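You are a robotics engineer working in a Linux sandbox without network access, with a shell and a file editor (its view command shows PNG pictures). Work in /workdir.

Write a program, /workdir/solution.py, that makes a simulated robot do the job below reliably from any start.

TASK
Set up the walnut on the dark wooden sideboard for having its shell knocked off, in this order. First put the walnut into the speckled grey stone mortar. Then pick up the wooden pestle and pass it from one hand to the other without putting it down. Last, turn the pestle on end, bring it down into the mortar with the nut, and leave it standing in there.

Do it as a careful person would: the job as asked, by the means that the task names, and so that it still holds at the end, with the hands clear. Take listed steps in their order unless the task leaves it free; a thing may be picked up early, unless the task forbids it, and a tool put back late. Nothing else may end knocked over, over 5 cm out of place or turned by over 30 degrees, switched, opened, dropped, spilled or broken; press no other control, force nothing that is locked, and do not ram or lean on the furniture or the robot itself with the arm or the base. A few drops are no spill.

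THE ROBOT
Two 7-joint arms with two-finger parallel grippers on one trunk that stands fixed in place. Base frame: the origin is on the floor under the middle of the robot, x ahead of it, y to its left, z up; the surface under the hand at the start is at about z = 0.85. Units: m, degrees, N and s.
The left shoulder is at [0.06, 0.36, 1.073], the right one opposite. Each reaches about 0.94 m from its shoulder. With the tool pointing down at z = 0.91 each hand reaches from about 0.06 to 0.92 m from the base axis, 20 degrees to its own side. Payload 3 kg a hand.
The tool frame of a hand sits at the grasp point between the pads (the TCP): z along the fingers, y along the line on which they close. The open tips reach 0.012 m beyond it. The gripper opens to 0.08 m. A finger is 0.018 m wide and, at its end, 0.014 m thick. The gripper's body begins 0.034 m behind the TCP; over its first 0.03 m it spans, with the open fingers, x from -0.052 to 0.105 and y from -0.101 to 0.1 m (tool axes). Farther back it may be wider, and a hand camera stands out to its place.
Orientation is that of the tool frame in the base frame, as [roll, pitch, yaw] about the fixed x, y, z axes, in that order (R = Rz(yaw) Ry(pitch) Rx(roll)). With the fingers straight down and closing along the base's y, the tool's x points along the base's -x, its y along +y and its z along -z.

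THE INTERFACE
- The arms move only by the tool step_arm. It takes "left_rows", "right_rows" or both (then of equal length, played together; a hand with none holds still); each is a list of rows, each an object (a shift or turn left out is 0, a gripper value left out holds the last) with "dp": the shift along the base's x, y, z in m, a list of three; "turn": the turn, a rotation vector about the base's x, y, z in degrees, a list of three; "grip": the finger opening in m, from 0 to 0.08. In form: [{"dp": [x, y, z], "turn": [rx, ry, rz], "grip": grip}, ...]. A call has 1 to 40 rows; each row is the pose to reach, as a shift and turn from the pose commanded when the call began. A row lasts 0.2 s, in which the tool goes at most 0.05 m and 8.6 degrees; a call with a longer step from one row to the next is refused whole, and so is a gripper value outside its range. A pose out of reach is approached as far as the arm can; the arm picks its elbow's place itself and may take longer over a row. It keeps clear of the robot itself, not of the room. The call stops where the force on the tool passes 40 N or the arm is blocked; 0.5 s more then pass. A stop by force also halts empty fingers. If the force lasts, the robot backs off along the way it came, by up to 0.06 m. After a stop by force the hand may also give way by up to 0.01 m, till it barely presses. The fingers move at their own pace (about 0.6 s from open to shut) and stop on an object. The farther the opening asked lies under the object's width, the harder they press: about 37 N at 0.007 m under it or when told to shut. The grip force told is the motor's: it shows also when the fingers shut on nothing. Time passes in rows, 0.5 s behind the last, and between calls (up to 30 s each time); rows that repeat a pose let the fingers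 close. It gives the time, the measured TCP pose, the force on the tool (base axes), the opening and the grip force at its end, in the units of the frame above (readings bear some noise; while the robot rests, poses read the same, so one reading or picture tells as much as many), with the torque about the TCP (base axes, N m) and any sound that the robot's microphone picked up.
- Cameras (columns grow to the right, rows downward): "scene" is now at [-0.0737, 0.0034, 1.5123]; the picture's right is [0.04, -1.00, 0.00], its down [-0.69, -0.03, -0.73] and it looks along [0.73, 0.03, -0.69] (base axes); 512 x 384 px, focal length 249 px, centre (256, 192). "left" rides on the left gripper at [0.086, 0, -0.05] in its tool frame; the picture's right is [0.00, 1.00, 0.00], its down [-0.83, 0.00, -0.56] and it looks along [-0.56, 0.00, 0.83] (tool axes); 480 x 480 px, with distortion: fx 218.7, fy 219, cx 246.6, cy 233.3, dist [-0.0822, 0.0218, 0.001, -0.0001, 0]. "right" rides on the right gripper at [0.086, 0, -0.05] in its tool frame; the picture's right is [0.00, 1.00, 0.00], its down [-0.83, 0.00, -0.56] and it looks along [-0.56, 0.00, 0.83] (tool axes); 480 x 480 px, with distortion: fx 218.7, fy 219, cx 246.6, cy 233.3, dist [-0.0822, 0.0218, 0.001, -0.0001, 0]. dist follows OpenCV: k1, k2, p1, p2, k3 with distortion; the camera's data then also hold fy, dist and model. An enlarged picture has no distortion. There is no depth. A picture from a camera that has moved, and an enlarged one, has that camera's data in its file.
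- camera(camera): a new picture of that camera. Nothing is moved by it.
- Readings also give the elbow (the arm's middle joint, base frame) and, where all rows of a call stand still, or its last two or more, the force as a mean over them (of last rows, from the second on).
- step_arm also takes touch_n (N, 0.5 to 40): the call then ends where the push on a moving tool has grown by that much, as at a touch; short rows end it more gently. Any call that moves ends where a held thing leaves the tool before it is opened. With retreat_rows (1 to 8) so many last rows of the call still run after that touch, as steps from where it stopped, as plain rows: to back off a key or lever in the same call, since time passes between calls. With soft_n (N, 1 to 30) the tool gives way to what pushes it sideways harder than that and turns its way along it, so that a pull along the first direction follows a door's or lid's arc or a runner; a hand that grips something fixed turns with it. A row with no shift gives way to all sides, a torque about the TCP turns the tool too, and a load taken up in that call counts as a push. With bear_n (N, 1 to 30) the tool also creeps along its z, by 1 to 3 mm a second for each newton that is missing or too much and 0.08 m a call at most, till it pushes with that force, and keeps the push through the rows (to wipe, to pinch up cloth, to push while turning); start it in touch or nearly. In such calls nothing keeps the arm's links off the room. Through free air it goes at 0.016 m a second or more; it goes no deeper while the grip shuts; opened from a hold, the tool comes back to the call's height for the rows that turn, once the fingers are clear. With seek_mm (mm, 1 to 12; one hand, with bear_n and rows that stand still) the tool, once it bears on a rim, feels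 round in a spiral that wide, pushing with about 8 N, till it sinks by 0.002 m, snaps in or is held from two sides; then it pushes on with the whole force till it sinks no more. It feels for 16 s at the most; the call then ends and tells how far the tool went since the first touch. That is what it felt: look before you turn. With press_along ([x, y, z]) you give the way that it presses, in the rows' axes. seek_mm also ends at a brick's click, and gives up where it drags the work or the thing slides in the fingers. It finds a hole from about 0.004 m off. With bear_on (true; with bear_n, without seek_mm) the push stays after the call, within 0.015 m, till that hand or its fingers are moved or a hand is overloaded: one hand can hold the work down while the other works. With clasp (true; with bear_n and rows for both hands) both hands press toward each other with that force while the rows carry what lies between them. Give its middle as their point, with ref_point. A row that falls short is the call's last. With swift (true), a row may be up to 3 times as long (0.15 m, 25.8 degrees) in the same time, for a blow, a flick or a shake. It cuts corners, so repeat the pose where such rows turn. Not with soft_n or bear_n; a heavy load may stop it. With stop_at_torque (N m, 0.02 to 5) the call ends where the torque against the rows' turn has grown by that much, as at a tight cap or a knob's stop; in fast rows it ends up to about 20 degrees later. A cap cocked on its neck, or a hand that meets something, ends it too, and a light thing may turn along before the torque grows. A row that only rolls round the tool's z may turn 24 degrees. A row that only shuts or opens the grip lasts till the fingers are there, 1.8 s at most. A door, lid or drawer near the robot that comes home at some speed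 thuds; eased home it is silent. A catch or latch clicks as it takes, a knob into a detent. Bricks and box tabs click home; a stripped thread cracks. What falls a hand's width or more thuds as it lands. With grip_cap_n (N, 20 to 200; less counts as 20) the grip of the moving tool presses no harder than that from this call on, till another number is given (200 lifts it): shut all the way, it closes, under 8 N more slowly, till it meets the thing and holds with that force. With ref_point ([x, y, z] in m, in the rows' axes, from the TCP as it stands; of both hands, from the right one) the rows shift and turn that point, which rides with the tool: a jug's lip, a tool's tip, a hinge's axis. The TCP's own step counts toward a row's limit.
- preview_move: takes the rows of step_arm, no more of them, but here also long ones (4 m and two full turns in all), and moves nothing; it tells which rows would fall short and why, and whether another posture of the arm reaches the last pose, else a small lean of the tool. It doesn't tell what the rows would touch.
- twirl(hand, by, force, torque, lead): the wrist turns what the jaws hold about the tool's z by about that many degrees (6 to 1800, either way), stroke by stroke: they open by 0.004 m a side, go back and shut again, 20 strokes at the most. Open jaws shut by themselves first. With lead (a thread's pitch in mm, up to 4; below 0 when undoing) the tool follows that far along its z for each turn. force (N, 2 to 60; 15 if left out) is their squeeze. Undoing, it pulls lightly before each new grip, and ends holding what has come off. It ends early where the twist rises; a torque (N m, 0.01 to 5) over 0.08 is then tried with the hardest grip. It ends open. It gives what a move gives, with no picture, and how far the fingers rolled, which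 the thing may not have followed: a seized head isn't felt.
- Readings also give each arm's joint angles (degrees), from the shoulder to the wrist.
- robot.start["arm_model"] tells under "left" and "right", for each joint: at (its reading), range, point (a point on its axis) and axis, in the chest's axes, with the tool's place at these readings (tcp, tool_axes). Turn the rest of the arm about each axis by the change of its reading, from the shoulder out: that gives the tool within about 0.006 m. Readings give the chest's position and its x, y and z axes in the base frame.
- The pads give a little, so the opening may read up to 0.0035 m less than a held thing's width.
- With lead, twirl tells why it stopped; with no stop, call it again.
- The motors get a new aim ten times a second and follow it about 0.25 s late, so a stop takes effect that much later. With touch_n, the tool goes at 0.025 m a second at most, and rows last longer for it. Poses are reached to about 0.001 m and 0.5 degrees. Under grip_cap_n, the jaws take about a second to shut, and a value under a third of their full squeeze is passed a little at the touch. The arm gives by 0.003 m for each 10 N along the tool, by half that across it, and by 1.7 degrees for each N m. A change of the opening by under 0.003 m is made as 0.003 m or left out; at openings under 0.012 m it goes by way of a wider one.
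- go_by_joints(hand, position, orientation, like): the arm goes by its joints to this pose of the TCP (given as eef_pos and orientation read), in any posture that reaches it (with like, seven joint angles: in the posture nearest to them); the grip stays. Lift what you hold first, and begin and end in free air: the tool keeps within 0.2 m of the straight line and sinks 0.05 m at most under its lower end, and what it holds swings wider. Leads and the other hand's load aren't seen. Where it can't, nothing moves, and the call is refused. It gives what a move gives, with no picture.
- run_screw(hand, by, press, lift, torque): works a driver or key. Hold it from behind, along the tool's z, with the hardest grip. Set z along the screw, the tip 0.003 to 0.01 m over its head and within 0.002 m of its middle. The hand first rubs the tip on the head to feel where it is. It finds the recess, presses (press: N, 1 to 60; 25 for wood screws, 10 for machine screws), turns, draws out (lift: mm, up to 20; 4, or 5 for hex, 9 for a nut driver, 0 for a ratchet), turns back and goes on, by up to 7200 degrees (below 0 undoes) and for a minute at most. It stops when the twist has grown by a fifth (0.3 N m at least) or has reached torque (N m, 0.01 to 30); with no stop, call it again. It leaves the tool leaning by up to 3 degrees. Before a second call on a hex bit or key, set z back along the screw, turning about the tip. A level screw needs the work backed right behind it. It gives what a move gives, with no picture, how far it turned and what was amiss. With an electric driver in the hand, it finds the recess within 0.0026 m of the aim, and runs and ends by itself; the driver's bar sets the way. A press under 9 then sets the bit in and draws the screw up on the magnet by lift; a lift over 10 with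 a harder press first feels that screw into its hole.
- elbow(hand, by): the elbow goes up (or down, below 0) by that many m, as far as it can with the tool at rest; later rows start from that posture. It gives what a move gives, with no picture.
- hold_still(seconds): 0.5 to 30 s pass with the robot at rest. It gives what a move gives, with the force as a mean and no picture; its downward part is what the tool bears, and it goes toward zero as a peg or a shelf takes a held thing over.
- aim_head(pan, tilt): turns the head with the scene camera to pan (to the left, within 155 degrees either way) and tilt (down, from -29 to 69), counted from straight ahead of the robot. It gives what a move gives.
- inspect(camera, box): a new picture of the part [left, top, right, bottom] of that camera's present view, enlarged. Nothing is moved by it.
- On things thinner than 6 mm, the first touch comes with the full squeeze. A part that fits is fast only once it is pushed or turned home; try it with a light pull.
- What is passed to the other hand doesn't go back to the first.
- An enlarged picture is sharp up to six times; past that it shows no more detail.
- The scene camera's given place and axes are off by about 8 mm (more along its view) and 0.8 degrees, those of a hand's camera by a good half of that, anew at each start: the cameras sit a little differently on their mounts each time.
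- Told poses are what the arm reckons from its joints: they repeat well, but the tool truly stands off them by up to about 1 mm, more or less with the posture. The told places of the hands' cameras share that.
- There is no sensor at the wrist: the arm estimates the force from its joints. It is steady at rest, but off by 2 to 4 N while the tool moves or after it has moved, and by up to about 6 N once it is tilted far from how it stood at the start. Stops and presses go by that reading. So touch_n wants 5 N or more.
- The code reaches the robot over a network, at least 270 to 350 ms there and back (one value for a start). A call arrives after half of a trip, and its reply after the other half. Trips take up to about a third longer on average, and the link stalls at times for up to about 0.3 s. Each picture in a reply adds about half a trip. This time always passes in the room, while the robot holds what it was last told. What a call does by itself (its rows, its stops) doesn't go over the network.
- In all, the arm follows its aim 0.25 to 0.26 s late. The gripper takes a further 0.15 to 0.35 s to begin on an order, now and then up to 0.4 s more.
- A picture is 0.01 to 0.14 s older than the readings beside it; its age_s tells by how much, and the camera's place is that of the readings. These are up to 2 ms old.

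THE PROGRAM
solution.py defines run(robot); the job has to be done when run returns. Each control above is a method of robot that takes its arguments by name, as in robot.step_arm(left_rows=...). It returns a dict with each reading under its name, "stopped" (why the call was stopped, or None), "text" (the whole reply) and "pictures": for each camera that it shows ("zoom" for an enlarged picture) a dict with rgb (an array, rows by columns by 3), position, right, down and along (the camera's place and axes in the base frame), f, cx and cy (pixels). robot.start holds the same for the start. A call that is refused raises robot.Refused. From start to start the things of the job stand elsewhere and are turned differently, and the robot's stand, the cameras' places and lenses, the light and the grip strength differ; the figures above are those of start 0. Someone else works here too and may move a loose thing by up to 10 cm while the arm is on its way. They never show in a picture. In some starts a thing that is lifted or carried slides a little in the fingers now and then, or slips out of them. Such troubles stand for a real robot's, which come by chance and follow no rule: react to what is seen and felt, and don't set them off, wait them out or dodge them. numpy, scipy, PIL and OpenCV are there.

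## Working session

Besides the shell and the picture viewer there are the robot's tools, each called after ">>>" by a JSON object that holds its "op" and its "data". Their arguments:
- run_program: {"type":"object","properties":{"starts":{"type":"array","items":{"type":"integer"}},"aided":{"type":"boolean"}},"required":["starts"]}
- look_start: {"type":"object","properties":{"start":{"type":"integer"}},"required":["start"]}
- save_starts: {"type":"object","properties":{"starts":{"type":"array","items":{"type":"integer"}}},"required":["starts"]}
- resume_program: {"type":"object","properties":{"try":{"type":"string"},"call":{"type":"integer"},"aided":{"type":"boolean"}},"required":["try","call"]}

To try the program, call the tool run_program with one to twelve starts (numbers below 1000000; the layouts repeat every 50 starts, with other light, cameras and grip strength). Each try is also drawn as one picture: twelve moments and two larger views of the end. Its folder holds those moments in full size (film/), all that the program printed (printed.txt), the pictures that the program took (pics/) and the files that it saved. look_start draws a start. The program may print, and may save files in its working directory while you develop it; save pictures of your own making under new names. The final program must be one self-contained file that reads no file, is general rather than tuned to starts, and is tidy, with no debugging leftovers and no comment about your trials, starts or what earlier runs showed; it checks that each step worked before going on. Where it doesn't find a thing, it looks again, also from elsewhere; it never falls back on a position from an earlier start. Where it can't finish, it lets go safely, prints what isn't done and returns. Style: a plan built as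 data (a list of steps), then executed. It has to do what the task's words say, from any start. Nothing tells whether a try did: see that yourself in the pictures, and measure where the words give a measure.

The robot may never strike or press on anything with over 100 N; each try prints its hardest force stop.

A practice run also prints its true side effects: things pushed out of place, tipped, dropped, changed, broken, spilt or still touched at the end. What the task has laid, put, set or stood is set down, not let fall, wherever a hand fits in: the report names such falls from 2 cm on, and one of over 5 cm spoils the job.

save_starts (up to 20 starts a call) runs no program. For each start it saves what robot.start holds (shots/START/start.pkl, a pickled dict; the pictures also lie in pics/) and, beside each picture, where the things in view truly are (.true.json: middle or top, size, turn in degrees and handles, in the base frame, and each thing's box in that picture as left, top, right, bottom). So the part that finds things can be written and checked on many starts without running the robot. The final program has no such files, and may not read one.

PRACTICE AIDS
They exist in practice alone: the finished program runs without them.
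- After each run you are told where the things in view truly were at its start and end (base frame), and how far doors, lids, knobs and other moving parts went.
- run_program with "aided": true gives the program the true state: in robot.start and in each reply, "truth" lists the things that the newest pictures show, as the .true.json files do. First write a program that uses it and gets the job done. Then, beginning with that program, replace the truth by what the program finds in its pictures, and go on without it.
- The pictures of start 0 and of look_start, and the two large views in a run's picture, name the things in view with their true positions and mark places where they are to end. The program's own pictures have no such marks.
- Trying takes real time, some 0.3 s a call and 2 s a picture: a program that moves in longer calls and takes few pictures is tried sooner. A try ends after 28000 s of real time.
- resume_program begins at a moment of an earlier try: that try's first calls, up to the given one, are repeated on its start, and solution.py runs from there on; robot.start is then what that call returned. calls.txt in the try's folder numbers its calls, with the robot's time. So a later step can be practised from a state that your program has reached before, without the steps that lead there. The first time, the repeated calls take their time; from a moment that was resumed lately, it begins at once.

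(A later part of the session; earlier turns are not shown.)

```bash
cd /workdir && sed -n 282,298p p5_job.py; cat p3_plan.py
```

```text
        """The best grip on the walnut, with a hand that can also reach into the mortar if there is one."""
        grips, choices = list(self.grips(self.room.things["walnut"], WALNUT_HOLDS, 6)), []
        for hand in self.hands.values():
            grip = hand.choose(grips, OPENING["walnut"], ["walnut"], least_space=least_space)
            if grip:
                onward = hand.choose(self.ways_into_mortar(grip.poses[0].p), 0.04, ["mortar"])
                choices.append(grip._replace(cost=grip.cost + (onward.cost if onward else 8)))
        return cheapest(choices)

    def way_to_slide_mortar(self, shift):
        """The best option to slide the mortar by its rim, or None; it follows best when drawn or pushed straight."""
        ways = [way._replace(cost=3 * length(np.cross(way.across, unit(shift))),
                             poses=way.poses + [shifted(way.poses[1], shift)])
                for way in self.grips(self.room.things["mortar"], RIM_HOLDS)]
        return cheapest(hand.choose(ways, OPENING["mortar"], ["mortar"]) for hand in self.hands.values())

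    def make_room(self):
# ------------------------------------------------- models of arm and room

Posture = namedtuple("Posture", "angles tool points axes")
Balls = namedtuple("Balls", "centres radii")

# What stands fixed, as boxes in the sideboard's frame.
FIXTURES = np.array([[(0.005, -2, 0), (1, 2, 3)],                       # wall
                     [(-0.02, -2, 0), (1, 0.01 - TOP_FREE, 3)],         # door frame
                     [(-0.21, -2, TOP + 0.66), (1, 2, 3)],              # shelf
                     [(-0.11, -2, TOP + 0.54), (1, 2, 3)],              # its brackets
                     [(-0.475, 0, 0), (-0.117, 0.42, TOP + 0.11)],      # record player
                     [(-0.42, 0.025, 0), (-0.14, 0.4, TOP + 0.135)],    # its tone arm and platter
                     [(-0.022, -0.08, 0), (1, -0.02, TOP + 0.145)]])    # its plug and lead
# Half length and radius of a cylinder round each loose thing.
BULK = {"walnut": (0.016, 0.018), "pestle": (0.074, 0.018), "mortar": (0.045, RIM_OUTER),
        "tin": (0.015, 0.045), "block": (0.023, 0.034)}


class Arm:
    """An arm's joints. Like the robot, it follows poses with as little joint motion as it can."""

    def __init__(self, model, chest, inward):
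        self.rest, self.limits = np.array(model["at"]), np.array(model["range"])
        self.limits[0], self.limits[2] = (-100, 110), (-80, 80)     # keeps the elbow up
        self.limits[3, 0] = 34                                      # and short of straight
        self.points = chest.p + np.array(model["point"]) @ chest.R.T
        self.axes = unit(model["axis"]) @ chest.R.T
        self.crosses = np.cross(np.eye(3), self.axes[:, None])
        self.tool = Pose(chest.p + chest.R @ model["tcp"], chest.R @ np.array(model["tool_axes"]).T)
        self.inward = inward

    def posture(self, angles):
        change = np.radians(angles - self.rest)[:, None, None]
        spins = np.eye(3) + np.sin(change) * self.crosses + (1 - np.cos(change)) * (self.crosses @ self.crosses)
        rotation, shift, points, axes = np.eye(3), np.zeros(3), [], []
        for point, axis, spin in zip(self.points, self.axes, spins):
            points.append(rotation @ point + shift)
            axes.append(rotation @ axis)
            rotation = rotation @ spin
            shift = points[-1] - rotation @ point
        tool = Pose(rotation @ self.tool.p + shift, rotation @ self.tool.R)
        return Posture(angles, tool, np.array(points), np.array(axes))

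    def leeway(self, posture):
        """Degrees from the nearest joint limit."""
        return min((posture.angles - self.limits[:, 0]).min(), (self.limits[:, 1] - posture.angles).min())

    def follow(self, posture, poses):
        """The postures along these poses, or None if the arm can't get through."""
        postures, least = [], min(2, self.leeway(posture) - 1)
        for pose in poses:
            for _ in range(8):
                twist = 0.5 * np.cross(posture.tool.R.T, pose.R.T).sum(0)
                miss = np.concatenate([pose.p - posture.tool.p, 0.3 * twist])
                if length(miss) < 0.0004:
                    break
                rates = np.vstack([np.cross(posture.axes, posture.tool.p - posture.points).T, 0.3 * posture.axes.T])
                step = rates.T @ np.linalg.solve(rates @ rates.T + 5e-5 * np.eye(6), miss)
                posture = self.posture(posture.angles + np.degrees(step))
            if length(miss) >= 0.0004 or self.leeway(posture) < least:
                return None
            postures.append(posture)
        return postures

    def links(self, posture):
        """Balls that cover elbow, forearm and wrist."""
        elbow, wrist = posture.points[3:5]
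        back = posture.axes[4] * np.sign(posture.axes[4] @ (elbow - wrist))
        forearm = np.array([(0.38, 0, 0.07), (0.3, 0, 0.065), (0.22, 0, 0.065), (0.14, 0.06, 0.05),
                            (0.07, 0.08, 0.05), (0, 0.075, 0.062), (0, 0, 0.058)])
        flange = np.array([(0, 0, -0.15, 0.05), (0, 0, -0.2, 0.05), (0, 0, -0.25, 0.055),
                           (0.04, 0.06, -0.13, 0.033), (0.04, -0.06, -0.13, 0.033)])
        return Balls(np.vstack([elbow, wrist + forearm[:, :2] @ [back, self.inward * posture.axes[5]],
                                posture.tool.p + flange[:, :3] @ posture.tool.R.T]),
                     np.concatenate([[0.09], forearm[:, 2], flange[:, 3]]))


@lru_cache(maxsize=64)
def hand_points(opening):
    """Points along all edges of the gripper (tool frame)."""
    edges = []
    for box, corner, axis in product(hand_boxes(opening), product((0, 1), repeat=3), range(3)):
        if corner[axis] == 0:
            start, span = box[corner, range(3)], (box[1] - box[0]) * np.eye(3)[axis]
            edges.append(np.linspace(start, start + span, int(length(span) / 0.012) + 2))
    return np.unique(np.concatenate(edges).round(5), axis=0)


def box_distance(points, boxes):
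    gaps = np.maximum(boxes[:, 0] - points[:, None], points[:, None] - boxes[:, 1])
    return (length(np.maximum(gaps, 0)) + np.minimum(gaps.max(-1), 0)).min(-1)


def over_top(points):
    """The top's height is known well, so the space over it counts ten times as much as other space."""
    return 10 * (points[:, 2].min() - TOP - 0.001)


class Room:
    """The sideboard, and where the loose things on it were last seen."""

    def __init__(self):
        self.board = None
        self.things = {}

    def distance(self, points, without=()):
        """From points to the nearest obstacle other than the sideboard's top."""
        nearest = box_distance(self.board.local(points), FIXTURES) if self.board else np.ones(len(points))
        for name, thing in self.things.items():
            if name not in without:
                along = (points - thing.centre) @ thing.axis
                across = length(points - thing.centre - along[:, None] * thing.axis)
                gaps = np.stack([np.abs(along), across], axis=-1) - BULK[name]
                if name == "mortar":
                    gaps[:, 1] = np.maximum(across - radius_at(name, along), RIM_INNER - across)
                nearest = np.minimum(nearest, length(np.maximum(gaps, 0)) + np.minimum(gaps.max(-1), 0))
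        return nearest

    def top_points(self):
        """Points spread over the free top; before it is found, over the space in front of the robot."""
        if self.board is None:
            return np.array(list(product(np.arange(0.45, 0.76, 0.02), np.arange(-0.15, 0.26, 0.02), [TOP])))
        return self.board.place(np.arange(0.02 - TOP_DEPTH, -0.01, 0.02)[:, None],
                                np.arange(0.02 - TOP_FREE, -0.01, 0.02)).reshape(-1, 3)

    def in_mortar(self, name):
        if name == "mortar" or not {name, "mortar"} <= set(self.things):
            return False
        return length(flat(self.things[name].centre - self.things["mortar"].centre)) < RIM_INNER

    def lean(self):
        """How far from upright the pestle is; 90 if it isn't in the mortar."""
        return angle_between(self.things["pestle"].axis, -Z) if self.in_mortar("pestle") else 90


# ------------------------------------------------------------ planning moves

def path(start, goal, step=0.035, long_way=False):
    """Poses at even steps to the goal; the roll about the fingers may go the long way round."""
    tilt = swing(start.R[:, 2], goal.R[:, 2])
    roll = turn_between(tilt @ start.R, goal.R) @ goal.R[:, 2]
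    roll -= 360 * np.sign(roll) * long_way
    tilt = turn_between(np.eye(3), tilt)
    count = int(max(length(goal.p - start.p), 0.006 * np.hypot(length(tilt), roll)) / step) + 1
    shares = np.arange(1, count + 1)[:, None] / count
    tilts, rolls = (Rotation.from_rotvec(shares * whole, degrees=True).as_matrix() for whole in (tilt, roll * Z))
    return [Pose(*pair) for pair in zip(start.p + shares * (goal.p - start.p), tilts @ start.R @ rolls)]


def routes(start, goal, step):
    """Ways to the goal: the straight one, then ever higher ones, then those that keep nearer to the robot.

    A way that is lower than the goal climbs to it only near its end.
    """
    for long_way in (False, True):
        if start.p[2] > TOP + 0.04:
            yield path(start, goal, step, long_way)
        for back, height in product((0, 0.06, 0.15), TOP + np.array([0.045, 0.085, 0.135, 0.19, 0.25, 0.32])):
            depth, level = max(start.p[0], goal.p[0]) - back, max(start.p[2], height)
            up, over = (Pose(np.array([min(end.p[0], depth), end.p[1], max(end.p[2], height)]), end.R)
                        for end in (start, goal))
            if height > min(start.p[2], goal.p[2]) - 0.02:
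                across = [Pose(at_height(p, min(p[2], level)), R) for p, R in path(up, over, step, long_way)]
                climbs = [over.p[2] - 0.6 * max(length(flat(goal.p - pose.p)) - 0.11, 0) for pose in [up] + across]
                across = [Pose(at_height(p, max(p[2], z)), R) for (p, R), z in zip([up] + across, climbs)]
                yield path(start, across[0], 0.6 * step) + across[1:] + path(over, goal, step)


def through(poses, step):
    return [pose for start, goal in zip(poses, poses[1:]) for pose in path(start, goal, step)]


def held(slant, along, depth, aside=0):
    """A thing between the pads (tool frame).

    Its axis slants by so much from the fingers toward the camera; it is gripped at
    this place along its axis, which lies so far beyond the TCP and, till the fingers
    shut, so far aside.
    """
    axis = turn(Y, slant) @ Z
    return Thing(depth * Z + aside * Y - along * axis, axis)


def pose_for(hold, thing, across):
    """The hand's pose that has a held thing at this place, with the fingers closing along `across`.

    Where the thing lies along both fingers as before a rake, `across` is the tool's x instead.
    """
    rotation = frame(thing.axis, across) @ frame(hold.axis, Y if abs(hold.axis[1]) < 0.7 else X).T
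    return Pose(thing.centre - rotation @ hold.centre, rotation)


def around(axis, every):
    """Directions at right angles to an axis, from a level one on."""
    level = np.cross(axis, Z if abs(axis[2]) < 0.9 else X)
    return [turn(axis, angle) @ unit(level) for angle in np.arange(0, 360, every)]


def hover(pose):
    """Where the hand waits before it goes in to a pose: drawn back, and above all loose things."""
    back = backed(pose, 0.1 if pose.p[2] < TOP + 0.05 else 0.07)
    return Pose(at_height(back.p, max(back.p[2], RIM + 0.045)), pose.R)


def facing(place, heading, lean):
    """A pose with the fingers down and leaning toward the heading, and the camera behind them."""
    return Pose(np.array(place), turn(Z, heading) @ turn(Y, -lean) @ frame(-Z, -X))


def looking_at(target, heading, lean, distance):
    """A pose as `facing` gives it, in which the hand's camera is aimed at the target from so far off."""
    rotation = facing(target, heading, lean).R
    return Pose(target - rotation @ (CAMERA + distance * CAMERA_AXIS), rotation)


def reach_into(mortar, rotation, opening):
    """The lowest pose with the fingers through the middle of the mortar's opening."""
    points = hand_points(opening) @ rotation.T
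    middle = -0.032 * flat(rotation[:, 2])
    across = length(flat(points) - middle)
    over_rim = (across > RIM_INNER) & (across < RIM_OUTER + 0.008)
    return Pose(at_height(mortar.centre - middle, RIM + 0.0025 - points[over_rim, 2].min()), rotation)


def penalty(have, want):
    """Nothing where there is as much as wanted, rising to 1 where there is none."""
    return max(0.0, 1 - have / want) ** 2
```

```bash
cd /workdir && cat p4_hand.py; cat fake.py
```

```text
# ------------------------------------------------------------------ the hands

class Setback(Exception):
    """A step didn't work out; its text says what was seen or felt."""


class Impasse(Setback):
    """A setback that is likely to come again, so that only a few more attempts are worth it."""


# One way to do something: how the thing is held, the hand's roll about it, the poses to go through
# and, once it has been tried on the model, the hand and its first posture.
Option = namedtuple("Option", "cost hold across poses hand posture", defaults=(None, None))


def cheapest(options):
    return min(filter(None, options), key=lambda option: option.cost, default=None)


class Hand:
    """One arm with its gripper and camera: plans its moves, makes them and checks them."""

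    def __init__(self, robot, readings, room, side):
        self.robot, self.readings, self.room, self.side = robot, readings, room, side
        self.outward = 1 if side == "left" else -1
        chest = Pose(np.array(readings["chest position"]), np.array(readings["chest axes"]).T)
        self.arm = Arm(readings["arm_model"][side], chest, -self.outward)
        self.rest = facing((0.42, 0.52 * self.outward, TOP + 0.3), 0, 0)
        self.parked = self.arm.follow(self.posture, path(self.pose, self.rest))[-1]
        self.other = None
        self.load, self.hold = None, None       # what it carries, and how (tool frame)
        self.way_out = []                       # poses that lead back into free air
        self.came_from = self.pose              # where its last big turn began
        self.missed = []                        # poses that it has failed to get to
        self.mount_error, self.mount_quality = np.zeros(4), 0.0

    @property
    def pose(self):
        angles = self.readings[f"{self.side}_orientation"]
        return Pose(np.array(self.readings[f"{self.side}_eef_pos"]),
                    Rotation.from_euler("xyz", angles, degrees=True).as_matrix())

    @property
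    def opening(self):
        return float(self.readings[f"{self.side}_opening"])

    @property
    def posture(self):
        return self.arm.posture(np.array(self.readings[f"{self.side}_joint angles"]))

    def clearances(self, postures, opening, without, other):
        """Free space round the arm, the hand and its load in each posture, given the other arm's posture."""
        other_links, other_boxes = self.other.arm.links(other), hand_boxes(self.other.opening)
        for posture in postures:
            links, tool = self.arm.links(posture), posture.tool
            points = tool.p + hand_points(opening) @ tool.R.T
            centres, radii = np.vstack([links.centres, points]), np.append(links.radii, np.zeros(len(points)))
            if self.load:
                half, radius = BULK[self.load]
                load = beads(to_base(tool, self.hold), half - radius)
                centres, radii = np.vstack([centres, load]), np.append(radii, np.full(len(load), radius))
                points = np.vstack([points, load - 0.006 * Z])
            distances = np.minimum.reduce([self.room.distance(centres, without),
                                           box_distance((centres - other.tool.p) @ other.tool.R, other_boxes),
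                                           (cdist(centres, other_links.centres) - other_links.radii).min(-1)])
            yield min((distances - radii).min(), (links.centres[:, 2] - links.radii).min() - TOP, over_top(points))

    def route(self, goal, opening, then=()):
        """A free way to the goal from which the arm can go on through further poses, or None.

        A load is carried low and over the top, so that it comes to no harm if it slips.
        """
        start, best = self.posture, (None, -np.inf)
        for poses in routes(self.pose, goal, 0.035):
            postures = self.arm.follow(start, poses + through([goal, *then], 0.035))
            if not postures:
                continue
            postures = [start] + postures[:len(poses)]
            places = np.array([posture.tool.p for posture in postures])
            spaces = np.array(list(self.clearances(postures, opening, (), self.other.posture)))
            near_ends = [spaces[end] - 0.003 + 0.1 * length(flat(places - places[end])) for end in (0, -1)]
            spare = (spaces - np.minimum(np.minimum(*near_ends), 0.018 if self.load else 0.03)).min()
            if self.load:
                insets = self.room.board.inset(places, wall=1)
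                spare = min(spare, 0.2 * (insets.min() + 0.005 - min(0.1, insets[0], insets[-1])))
            if spare >= 0:
                return poses
            if spaces.min() >= min(0.01, spaces[0] - 0.003, max(spaces[-1] - 0.003, 0.003)):
                best = better(best, (poses, spare))
        return best[0]

    def rehearse(self, option, opening, without, other, least_space):
        """The option with the cost of its nearness to joint limits and obstacles added; None if it can't be done."""
        first, last = option.poses[0], option.poses[-1]
        points = last.p + hand_points(opening) @ last.R.T
        if min(self.room.distance(points, without).min(), over_top(points)) < least_space:
            return None
        for long_way in (False, True):
            postures = self.arm.follow(self.posture, path(self.pose, first, 0.12, long_way) + option.poses[1:])
            if postures:
                postures = postures[-len(option.poses):]
                space = min(self.clearances(postures, opening, without, other))
                leeway = min(map(self.arm.leeway, postures))
                motion = np.abs(postures[0].angles - self.posture.angles).max()
                misses = sum(length(pose.p - last.p) < 0.06 and length(turn_between(pose.R, last.R)) < 12
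                             for pose in self.missed)
                if space >= least_space:
                    strain = 4 * penalty(space, 0.035) + 2 * penalty(leeway, 20) + motion / 600 + 3 * misses
                    return option._replace(cost=option.cost + strain, hand=self, posture=postures[0])
        return None

    def choose(self, options, opening, without=(), other=None, routed=False, least_space=0.006):
        """The cheapest option that can be done, or None. The other arm counts as parked unless given."""
        best = None
        for option in sorted(options, key=lambda option: option.cost):
            if option.cost >= (best.cost if best else np.inf) - 0.2:
                break
            option = self.rehearse(option, opening, without, other or self.other.parked, least_space)
            if cheapest([best, option]) is not best and (
                    not routed or self.route(option.poses[0], opening, option.poses[1:])):
                best = option
        return best

    def _step(self, rows, **limits):
        self.readings.update(self.robot.step_arm(**{f"{self.side}_rows": rows}, **limits))
        self.check_load()
        self.other.check_load()
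        return self.readings["stopped"]

    def squeezes(self):
        return self.readings[f"{self.side}_gripper_force"] > 6

    def check_load(self):
        if self.load and not self.squeezes():
            name, self.load = self.load, None
            raise Setback(f"the {name} has left the {self.side} hand")

    def follow(self, poses, opening=None, **limits):
        """Go through the poses; tells whether the robot stopped the hand on the way."""
        grip = {} if opening is None else {"grip": opening}
        while poses:
            start, rows = self.pose, []
            for pose in poses[:40]:
                twist = turn_between(start.R, pose.R)
                if length(twist) > 140:
                    break
                rows.append({"dp": (pose.p - start.p).tolist(), "turn": twist.tolist(), **grip})
            goal, poses = poses[len(rows) - 1], poses[len(rows):]
            if self._step(rows, **limits):
                return True
            if length(goal.p - self.pose.p) > 0.006 or length(turn_between(goal.R, self.pose.R)) > 2.5:
                self.missed.append(goal)
                raise Setback(f"the {self.side} hand fell short of its goal")
        return False

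    def travel(self, goal, opening=None, then=()):
        """Go to a pose through free air. Where there is no way, one remedy after another is tried."""
        remedies = [self.go_back, self.raise_elbow]
        if not self.other.load and goal is not self.rest:
            remedies.insert(0, self.other.park)
        while not (poses := self.route(goal, opening or self.opening, then)):
            if not remedies:
                raise Setback(f"the {self.side} hand has no free way")
            remedies.pop(0)()
        if length(turn_between(self.pose.R, goal.R)) > 30:
            self.came_from = self.pose
        if self.follow(poses, opening):
            raise Setback(f"the {self.side} hand was stopped on its way")

    def go_back(self):
        """Undo the last big turn of the hand, above all loose things."""
        place = at_height(self.came_from.p, max(self.came_from.p[2], TOP + 0.2))
        self.follow(self.route(Pose(place, self.came_from.R), self.opening))

    def feel(self, goals, force=10):
        """Go slowly in straight lines; tells whether the hand touched something first."""
        return self.follow(through([self.pose, *goals], 0.005), touch_n=force)

    def edge_in(self, *goals):
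        self.way_out.insert(0, self.pose)
        if self.feel(goals):
            self.missed.append(goals[-1])
            raise Setback(f"the {self.side} hand touched something on its way in")

    def glide(self, *goals):
        """Go in straight lines through space that is known to be free."""
        if self.follow(through([self.pose, *goals], 0.018)):
            raise Setback(f"the {self.side} hand was stopped on its way")

    def back_out(self):
        goals, self.way_out = self.way_out, []
        self.glide(*goals)

    def raise_elbow(self):
        if abs(self.posture.angles[2]) > 25:
            self.readings.update(self.robot.elbow(hand=self.side, by=0.1))

    def is_parked(self):
        return length(self.rest.p - self.pose.p) < 0.02

    def park(self):
        if not self.is_parked():
            self.travel(self.rest)
            if not self.other.load:
                self.raise_elbow()

    def open(self, opening):
        self.load = None
        self._step([{"grip": opening}])

    def shut_on(self, name, hold):
        """Close the fingers to well under the thing's width, and check that they have it."""
        before, width = self.opening, RIM_OUTER - RIM_INNER
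        if name != "mortar":
            hold, width = Thing(hold.centre * [1, 0, 1], hold.axis), 2 * radius_at(name, -hold.centre @ hold.axis)
        self._step([{"grip": width - 0.007}])
        if abs(self.opening - width) > 0.0055 or not self.squeezes():
            width = self.opening
            self.open(min(before, 0.08))
            raise Setback(f"the {self.side} fingers shut to {1000 * width:.0f} mm, which is not the {name}")
        self.load, self.hold = name, hold
        self.room.things.pop(name, None)

    def look(self):
        """Take a picture; with the fingers wide open it also shows how the camera sits on its mount."""
        picture = self.robot.camera(camera=self.side)["pictures"][self.side]
        if self.opening > 0.078 and self.mount_quality < 0.95:
            error, quality = find_mount_error(picture, self.pose, 0.08)
            if quality > max(0.5, self.mount_quality):
                self.mount_error, self.mount_quality = error, quality
        view = View(picture, self.pose, self.opening, self.mount_error)
        view.balance(self.room.top_points())
        return view

    def past_load(self, view):
        """The view with what this hand carries masked out."""
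        shape = silhouette(view, self.load, to_base(self.pose, self.hold))
        view.covered = cv2.dilate(shape, np.ones((7, 7), np.uint8))
        return view


"""offline planner test with a kinematic fake robot and true-state vision"""
import sys,time,io,contextlib,numpy as np,dv,sol
from sol import *
np.set_printoptions(precision=2,suppress=True,linewidth=200)
N={'walnut':'walnut','pestle':'boxwood pestle','mortar':'mortar','tin':'beeswax tin','block':'felt polishing block'}
def layout(s):
    th=dv.truth(s%50); o,ex,ey=dv.board(th); b=Board(o+.177*ex-.05*ey,ex)
    T={n:Thing(np.array(th[m]['centre']),unit(turn(Z,th[m]['yaw'])@X+.045*Z) if n=='pestle' else Z) for n,m in N.items() if m in th}
    if s>=1000:
        r=np.random.default_rng(s); R=Room(); R.board=b; R.things=T
        while 1:
            c=at_height(T['mortar'].centre+turn(Z,r.uniform(-80,80))@X*r.uniform(.083,.12),MIDDLE['walnut'])
            if R.distance(c[None],['walnut','mortar'])[0]>.03 and b.inset(c)>.03: T['walnut']=Thing(c,Z); break
    elif s>=50:
        r=np.random.default_rng(s)
        T['pestle']=Thing(T['pestle'].centre,turn(Z,r.uniform(0,360))@T['pestle'].axis)
        n=r.choice(['walnut','pestle','mortar'])
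        for i in range(100):
            c=T[n].centre+turn(Z,r.uniform(0,360))@X*r.uniform(.04,.1); R=Room(); R.board=b; R.things=T
            rad={'walnut':.018,'pestle':.074,'mortar':.065}[n]
            if R.distance(c[None],[n])[0]>rad+.03 and b.inset(c)>rad*.8+.015: T[n]=Thing(c,T[n].axis); break
    return b,T
class Fake:
    class Refused(Exception): pass
    def __init__(s,n):
        s.start=dv.start(n%50); s.r=dict(s.start); s.board,s.T=layout(n); s.held={}; s.t=0; s.log=[]
        ch=Pose(np.array(s.r['chest position']),np.array(s.r['chest axes']).T); s.arm={h:Arm(s.r['arm_model'][h],ch,1) for h in('left','right')}
    def hold_still(s,seconds): s.t+=seconds; return dict(s.r,stopped=None)
    def elbow(s,hand,by):
        a=s.arm[hand]; P=a.posture(np.array(s.r[hand+'_joint angles'])); T=P.tool; z0=P.points[3,2]
        for i in range(200):
            J=np.vstack([np.cross(P.axes,P.tool.p-P.points).T,P.axes.T]); n=np.linalg.svd(J)[2][-1]
            Q=[q[0] for q in (a.follow(a.posture(P.angles+k*n),[T]) for k in(1.5,-1.5)) if q]; Q=max(Q+[P],key=lambda q:q.points[3,2])
            if Q is P or Q.points[3,2]>z0+by: break
            P=Q
        s.r[hand+'_joint angles']=P.angles; s.log.append('elb'); s.t+=2; return s.r
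    def step_arm(s,touch_n=None,**kw):
        (k,rows),=kw.items(); h=k[:-5]; a=s.arm[h]; P=a.posture(np.array(s.r[h+'_joint angles'])); p0=P.tool; stop=None; last=np.zeros(6); lee=99
        for row in rows:
            cur=np.r_[row.get('dp',[0,0,0]),row.get('turn',[0,0,0])]; assert length(cur[:3]-last[:3])<=.05 and length(cur[3:]-last[3:])<=8.6,(cur,last); last=cur
            Q=a.follow(P,[Pose(p0.p+cur[:3],Rotation.from_rotvec(cur[3:],degrees=True).as_matrix()@p0.R)])
            if not Q: break
            P=Q[0]; s.t+=.2; lee=min(lee,a.leeway(P))
            if h in s.held:
                n,hold=s.held[h]; old=s.T[n]; s.T[n]=to_base(P.tool,hold)
                if n=='mortar' and length(s.T['walnut'].centre-old.centre)<.04: s.T['walnut']=Thing(s.T['walnut'].centre+s.T[n].centre-old.centre,Z)
                if touch_n and n=='pestle' and s.T[n].axis[2]<-.9 and s.T[n].centre[2]<FLOOR+.074: stop='touch'; break
            if h not in s.held and touch_n==12:
                if row is rows[0]: rk=to_tool(p0,s.T['pestle']); s.log.append(h[0].upper()+' rake')
                s.T['pestle']=to_base(P.tool,rk)
            if 'grip' in row:
                shut=len(rows)==1 and row['grip']<.03 and row['grip']<s.r[h+'_opening']
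                s.r[h+'_opening']=row['grip']; was=s.held.pop(h,None); s.r[h+'_gripper_force']=20*shut
                if was and was[0]=='walnut' and length(flat(s.T['walnut'].centre-s.T['mortar'].centre))<.04: s.T['walnut']=Thing(at_height(s.T['walnut'].centre+[.001,.002,0],FLOOR+.0155),Z)
                if shut:
                    n='mortar' if row['grip']<.01 else 'walnut' if length(s.T['walnut'].centre-P.tool.p)<.02 else 'pestle'; hold=to_tool(P.tool,s.T[n]); hold=Thing(hold.centre*[1,n=='mortar',1],hold.axis); s.held[h]=n,hold
                    s.r[h+'_opening']=.014 if n=='mortar' else .033 if n=='walnut' else .0205 if hold.centre@hold.axis>0 else .0355
                    s.log.append(f"{h[0].upper()}{n[0]} sl{np.degrees(np.arctan2(hold.axis[0],hold.axis[2])):.0f} lee{a.leeway(P):.0f}")
                elif len(rows)==1 and row['grip']<.045: s.log.append(f"rel{angle_between(P.tool.R[:,2],-Z):.0f} lee{a.leeway(P):.0f}")
        s.t+=1; s.r.update({h+'_joint angles':P.angles,h+'_eef_pos':P.tool.p,h+'_orientation':Rotation.from_matrix(P.tool.R).as_euler('xyz',degrees=True),'stopped':stop})
        if V: print(h,len(rows),P.tool.p,np.round(P.angles))
        return s.r
import os
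def why(h,o,opening,without):
    out=[]
    for lw in(False,True):
        lim=h.arm.limits.copy(); h.arm.limits=lim*0+[-999,999]
        P=h.arm.follow(h.posture,path(h.pose,o.poses[0],.12,lw)+o.poses[1:]); h.arm.limits=lim
        if not P: out.append('far'); continue
        A=np.array([p.angles for p in P]); m=np.minimum(A-lim[:,0],lim[:,1]-A)
        if m.min()<2: out.append(f'j{m.min(0).argmin()+1}:{m.min():.0f}/{m[-len(o.poses):].min():.0f}'); continue
        c=[]
        for p in P[-len(o.poses):]:
            L=h.arm.links(p); pts=p.tool.p+hand_points(opening)@p.tool.R.T; C=np.vstack([L.centres,pts]); r=np.r_[L.radii,np.zeros(len(pts))]; d={}
            for i,b in enumerate(FIXTURES): d[f'fix{i}']=box_distance(h.room.board.local(C),b[None])-r
            for n,t in h.room.things.items():
                if n not in without: R=Room(); R.things={n:t}; d[n]=R.distance(C)-r
            d['top']=(C[:,2]-r-TOP)*np.where(r>0,1,10)
            if 0:
                O=h.other.arm.links(h.other.posture); d['ohand']=box_distance((C-h.other.pose.p)@h.other.pose.R,hand_boxes(h.other.opening))-r
                for i in range(len(O.radii)): d[f'olink{i}']=length(C-O.centres[i])-O.radii[i]-r
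            k=min(d,key=lambda k:d[k].min()); i=d[k].argmin(); c.append((round(d[k].min()*1000),k,f'L{i}' if r[i] else np.round((C[i]-p.tool.p)@p.tool.R*1000).astype(int).tolist()))
        out.append(str(min(c,key=lambda c:c[0])))
    return out
if os.environ.get('WHY'):
    _c=sol.Hand.choose; sol.MOST_SETBACKS=0
    def choose(h,options,opening,without=(),**k):
        options=list(options); r=_c(h,options,opening,without,**k); fn=sys._getframe(1).f_code.co_name
        if r is None and fn in os.environ['WHY']:
            print('NONE',h.side,fn,len(options),file=sys.stderr); rows=[(o,why(h,o,opening,without)) for o in options]
            rows.sort(key=lambda r:-max([int(w[1:].split(',')[0]) for w in r[1] if w[0]=='(']+[-500+int(w.split('/')[1]) for w in r[1] if w[0]=='j']+[-999]))
            for o,w in rows[:3]: print('   z',o.poses[-1].R[:,2],'x',o.poses[-1].R[:,0],w,file=sys.stderr)
        if r and 'ALL' in os.environ['WHY']: print('  chose',fn,h.side,f'{r.cost:.2f}',r.poses[-1].p,r.poses[-1].R[:,2],why(h,r,opening,without))
        return r
    sol.Hand.choose=choose
class FV:
    hands=[]
    def scale(s,p): return 1000
    def shows(s,p): return np.ones(1,bool)
sol.register=lambda v,*a:v
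_pw=sol.Job.post_watch
def pw(j,h,o):
    _pw(j,h,o); j.robot.log.append('NOWATCH' if h.is_parked() else f"W{length(h.pose.p-j.room.things['mortar'].centre):.2f}/{abs(h.pose.R[:,1]@o.tool.R[:,1]):.1f}")
sol.Job.post_watch=pw
V=len(sys.argv)==2
for n in range(int(sys.argv[1]),int(sys.argv[-1])+V):
    F=Fake(n); sol.Hand.look=lambda h:FV(); sol.find_board=lambda v:F.board; sol.Hand.past_load=lambda h,v:v; sol.fit=lambda v,n,t,*a,**k:(F.T[n],1)
    sol.find_things=lambda v,b,w:{k:(t,1) for k,t in F.T.items() if k in w}
    sol.find_nut_in_mortar=lambda *a:F.T['walnut']; sol.find_held_pestle=sol.find_pestle_in_mortar=lambda *a:F.T['pestle']
    t0=time.process_time(); out=io.StringIO()
    with contextlib.redirect_stdout(sys.stdout if V else out): sol.run(F)
    L=out.getvalue().splitlines()
    print(n,f'{F.t:.0f}s cpu{time.process_time()-t0:.0f}',' | '.join(F.log),'' if len(L)<2 else f'\n    !! {len(L)} {L[0]} ... {L[-1][:30]}',flush=True)
```

```bash
cd /workdir && cat p1_geo.py; ls runs | tail -30
```

```text
"""Walnut into the mortar, pestle from hand to hand, pestle stood in the mortar.

The job is the list PLAN at the end of this file. Things are found with the two
hand cameras, and every move is first played through on a model of the arm and
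of the room. Lengths are in metres, angles in degrees, places in the base frame.
"""
from collections import namedtuple
from functools import lru_cache
from itertools import product

import cv2
import numpy as np
from scipy import ndimage
from scipy.spatial.distance import cdist
from scipy.spatial.transform import Rotation

# ------------------------------------------------------------------ shapes

X, Y, Z = np.eye(3)
CIRCLE = np.array([(np.cos(a), np.sin(a), 0) for a in np.radians(np.arange(0, 360, 15))])
TOP = 0.85                      # height of the sideboard's top
TOP_DEPTH = 0.48                # from its back edge to its front edge
TOP_FREE = 0.67                 # from the record player to its right end
RIM, FLOOR = TOP + 0.09, TOP + 0.024    # heights of the mortar's rim and floor
RIM_INNER, RIM_OUTER = 0.05, 0.065
CAMERA, CAMERA_AXIS = np.array([0.086, 0, -0.05]), np.array([-0.56, 0, 0.83])     # in a hand's tool frame

# Outlines as (place along the axis, radius); a pestle's axis points to its head.
PROFILE = {
    "walnut": [(-0.016 * np.cos(a), 0.0168 * np.sin(a)) for a in np.linspace(0, np.pi, 13)],
    "pestle": [(-0.074, 0), (-0.074, 0.0095), (-0.067, 0.0135), (-0.043, 0.0102), (0.006, 0.0122),
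               (0.049, 0.018), (0.063, 0.018), (0.074, 0.0105), (0.074, 0)],
    "mortar": [(-0.045, 0), (-0.045, 0.041), (-0.025, 0.0484), (-0.002, 0.0625), (0.045, 0.065), (0.045, 0)],
    "tin": [(0.012, 0), (0.012, 0.043), (0.015, 0.043), (0.015, 0)],
    "block": [(-0.005, 0), (-0.005, 0.027), (0.022, 0.027), (0.022, 0)],
}
MIDDLE = {"walnut": TOP + 0.0155, "pestle": TOP + 0.016, "mortar": TOP + 0.045,
          "tin": TOP + 0.015, "block": TOP + 0.022}

# ---------------------------------------------------------------- geometry

Thing = namedtuple("Thing", "centre axis")
Pose = namedtuple("Pose", "p R")


def unit(v):
    v = np.asarray(v, float)
    return v / np.maximum(np.linalg.norm(v, axis=-1, keepdims=True), 1e-12)


def length(v):
    return np.linalg.norm(v, axis=-1)


def flat(v):
    return np.asarray(v, float) * [1, 1, 0]


def at_height(point, z):
    return flat(point) + z * Z


def turn(axis, angle):
    return Rotation.from_rotvec(unit(axis) * angle, degrees=True).as_matrix()


def turn_between(first, second):
    """Rotation vector that takes one orientation to the other."""
    return Rotation.from_matrix(second @ first.T).as_rotvec(degrees=True)


def angle_between(a, b):
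    return float(np.degrees(np.arccos(np.clip(unit(a) @ unit(b), -1, 1))))


def swing(a, b):
    """Smallest rotation that takes direction a to direction b."""
    return turn(np.cross(a, b), angle_between(a, b))


def frame(z, x):
    """Orientation with this z axis and its x axis as near to x as can be."""
    z = unit(z)
    x = unit(x - z * (x @ z))
    return np.stack([x, np.cross(z, x), z], axis=1)


def to_base(pose, thing):
    return Thing(pose.p + pose.R @ thing.centre, pose.R @ thing.axis)


def to_tool(pose, thing):
    return Thing((thing.centre - pose.p) @ pose.R, thing.axis @ pose.R)


def apart(first, second):
    """How far a thing's ends have gone, at most."""
    return length(first.centre - second.centre) + 0.07 * length(first.axis - second.axis)


def shifted(pose, shift):
    return Pose(pose.p + shift, pose.R)


def backed(pose, distance):
    """The pose drawn back along the fingers."""
    return shifted(pose, -distance * pose.R[:, 2])


def radius_at(name, along):
    """A thing's radius at this place along its axis."""
    return np.interp(along, *np.transpose(PROFILE[name][1:-1]))


def beads(thing, half, count=7):
    """Points along a thing's axis."""
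    return thing.centre + np.linspace(-half, half, count)[:, None] * thing.axis


def hand_boxes(opening):
    """The gripper as boxes (low corner, high corner) in its tool frame; fingers first."""
    half = opening / 2
    boxes = []
    for width, inner, outer, back, tip in ((0.009, 0, 0.014, -0.006, 0.012),
                                           (0.01, 0.009, 0.021, -0.016, -0.006),
                                           (0.0105, 0.012, 0.026, -0.034, -0.016)):
        boxes.append([(-width, half + inner, back), (width, half + outer, tip)])
        boxes.append([(-width, -half - outer, back), (width, -half - inner, tip)])
    boxes += [[(-0.021, -0.102, -0.07), (0.021, 0.102, -0.034)],
              [(-0.026, -0.104, -0.125), (0.026, 0.102, -0.07)],
              [(-0.052, -0.017, -0.082), (-0.02, 0.017, -0.044)],
              [(0.02, -0.008, -0.098), (0.075, 0.008, -0.066)],
              [(0.07, -0.015, -0.083), (0.106, 0.015, -0.047)]]
    return np.array(boxes)


class Board:
    """The sideboard's top: x runs from its back edge into the wall, y along it to the left."""

    def __init__(self, origin, toward_wall):
        self.origin = origin
        self.axes = frame(Z, toward_wall)

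    def local(self, points):
        return (points - self.origin) @ self.axes

    def place(self, x, y, z=TOP):
        return self.origin + np.stack(np.broadcast_arrays(x, y, z), axis=-1) @ self.axes.T

    def inset(self, points, wall=0):
        """How far points lie within the free top, whose corner by the record player is the origin."""
        x, y, _ = np.moveaxis(self.local(points), -1, 0)
        return np.minimum.reduce([wall - x, x + TOP_DEPTH, -y, y + TOP_FREE])


024_start8
025_start24
025_start5
025_start8
026_start52
026_start65
026_start68
026_start71
026_start73
026_start76
027_start30
027_start31
027_start32
027_start33
027_start34
027_start35
027_start36
027_start37
027_start38
027_start39
028_start40
028_start41
028_start42
028_start43
028_start44
028_start45
028_start46
028_start47
028_start48
028_start49
```

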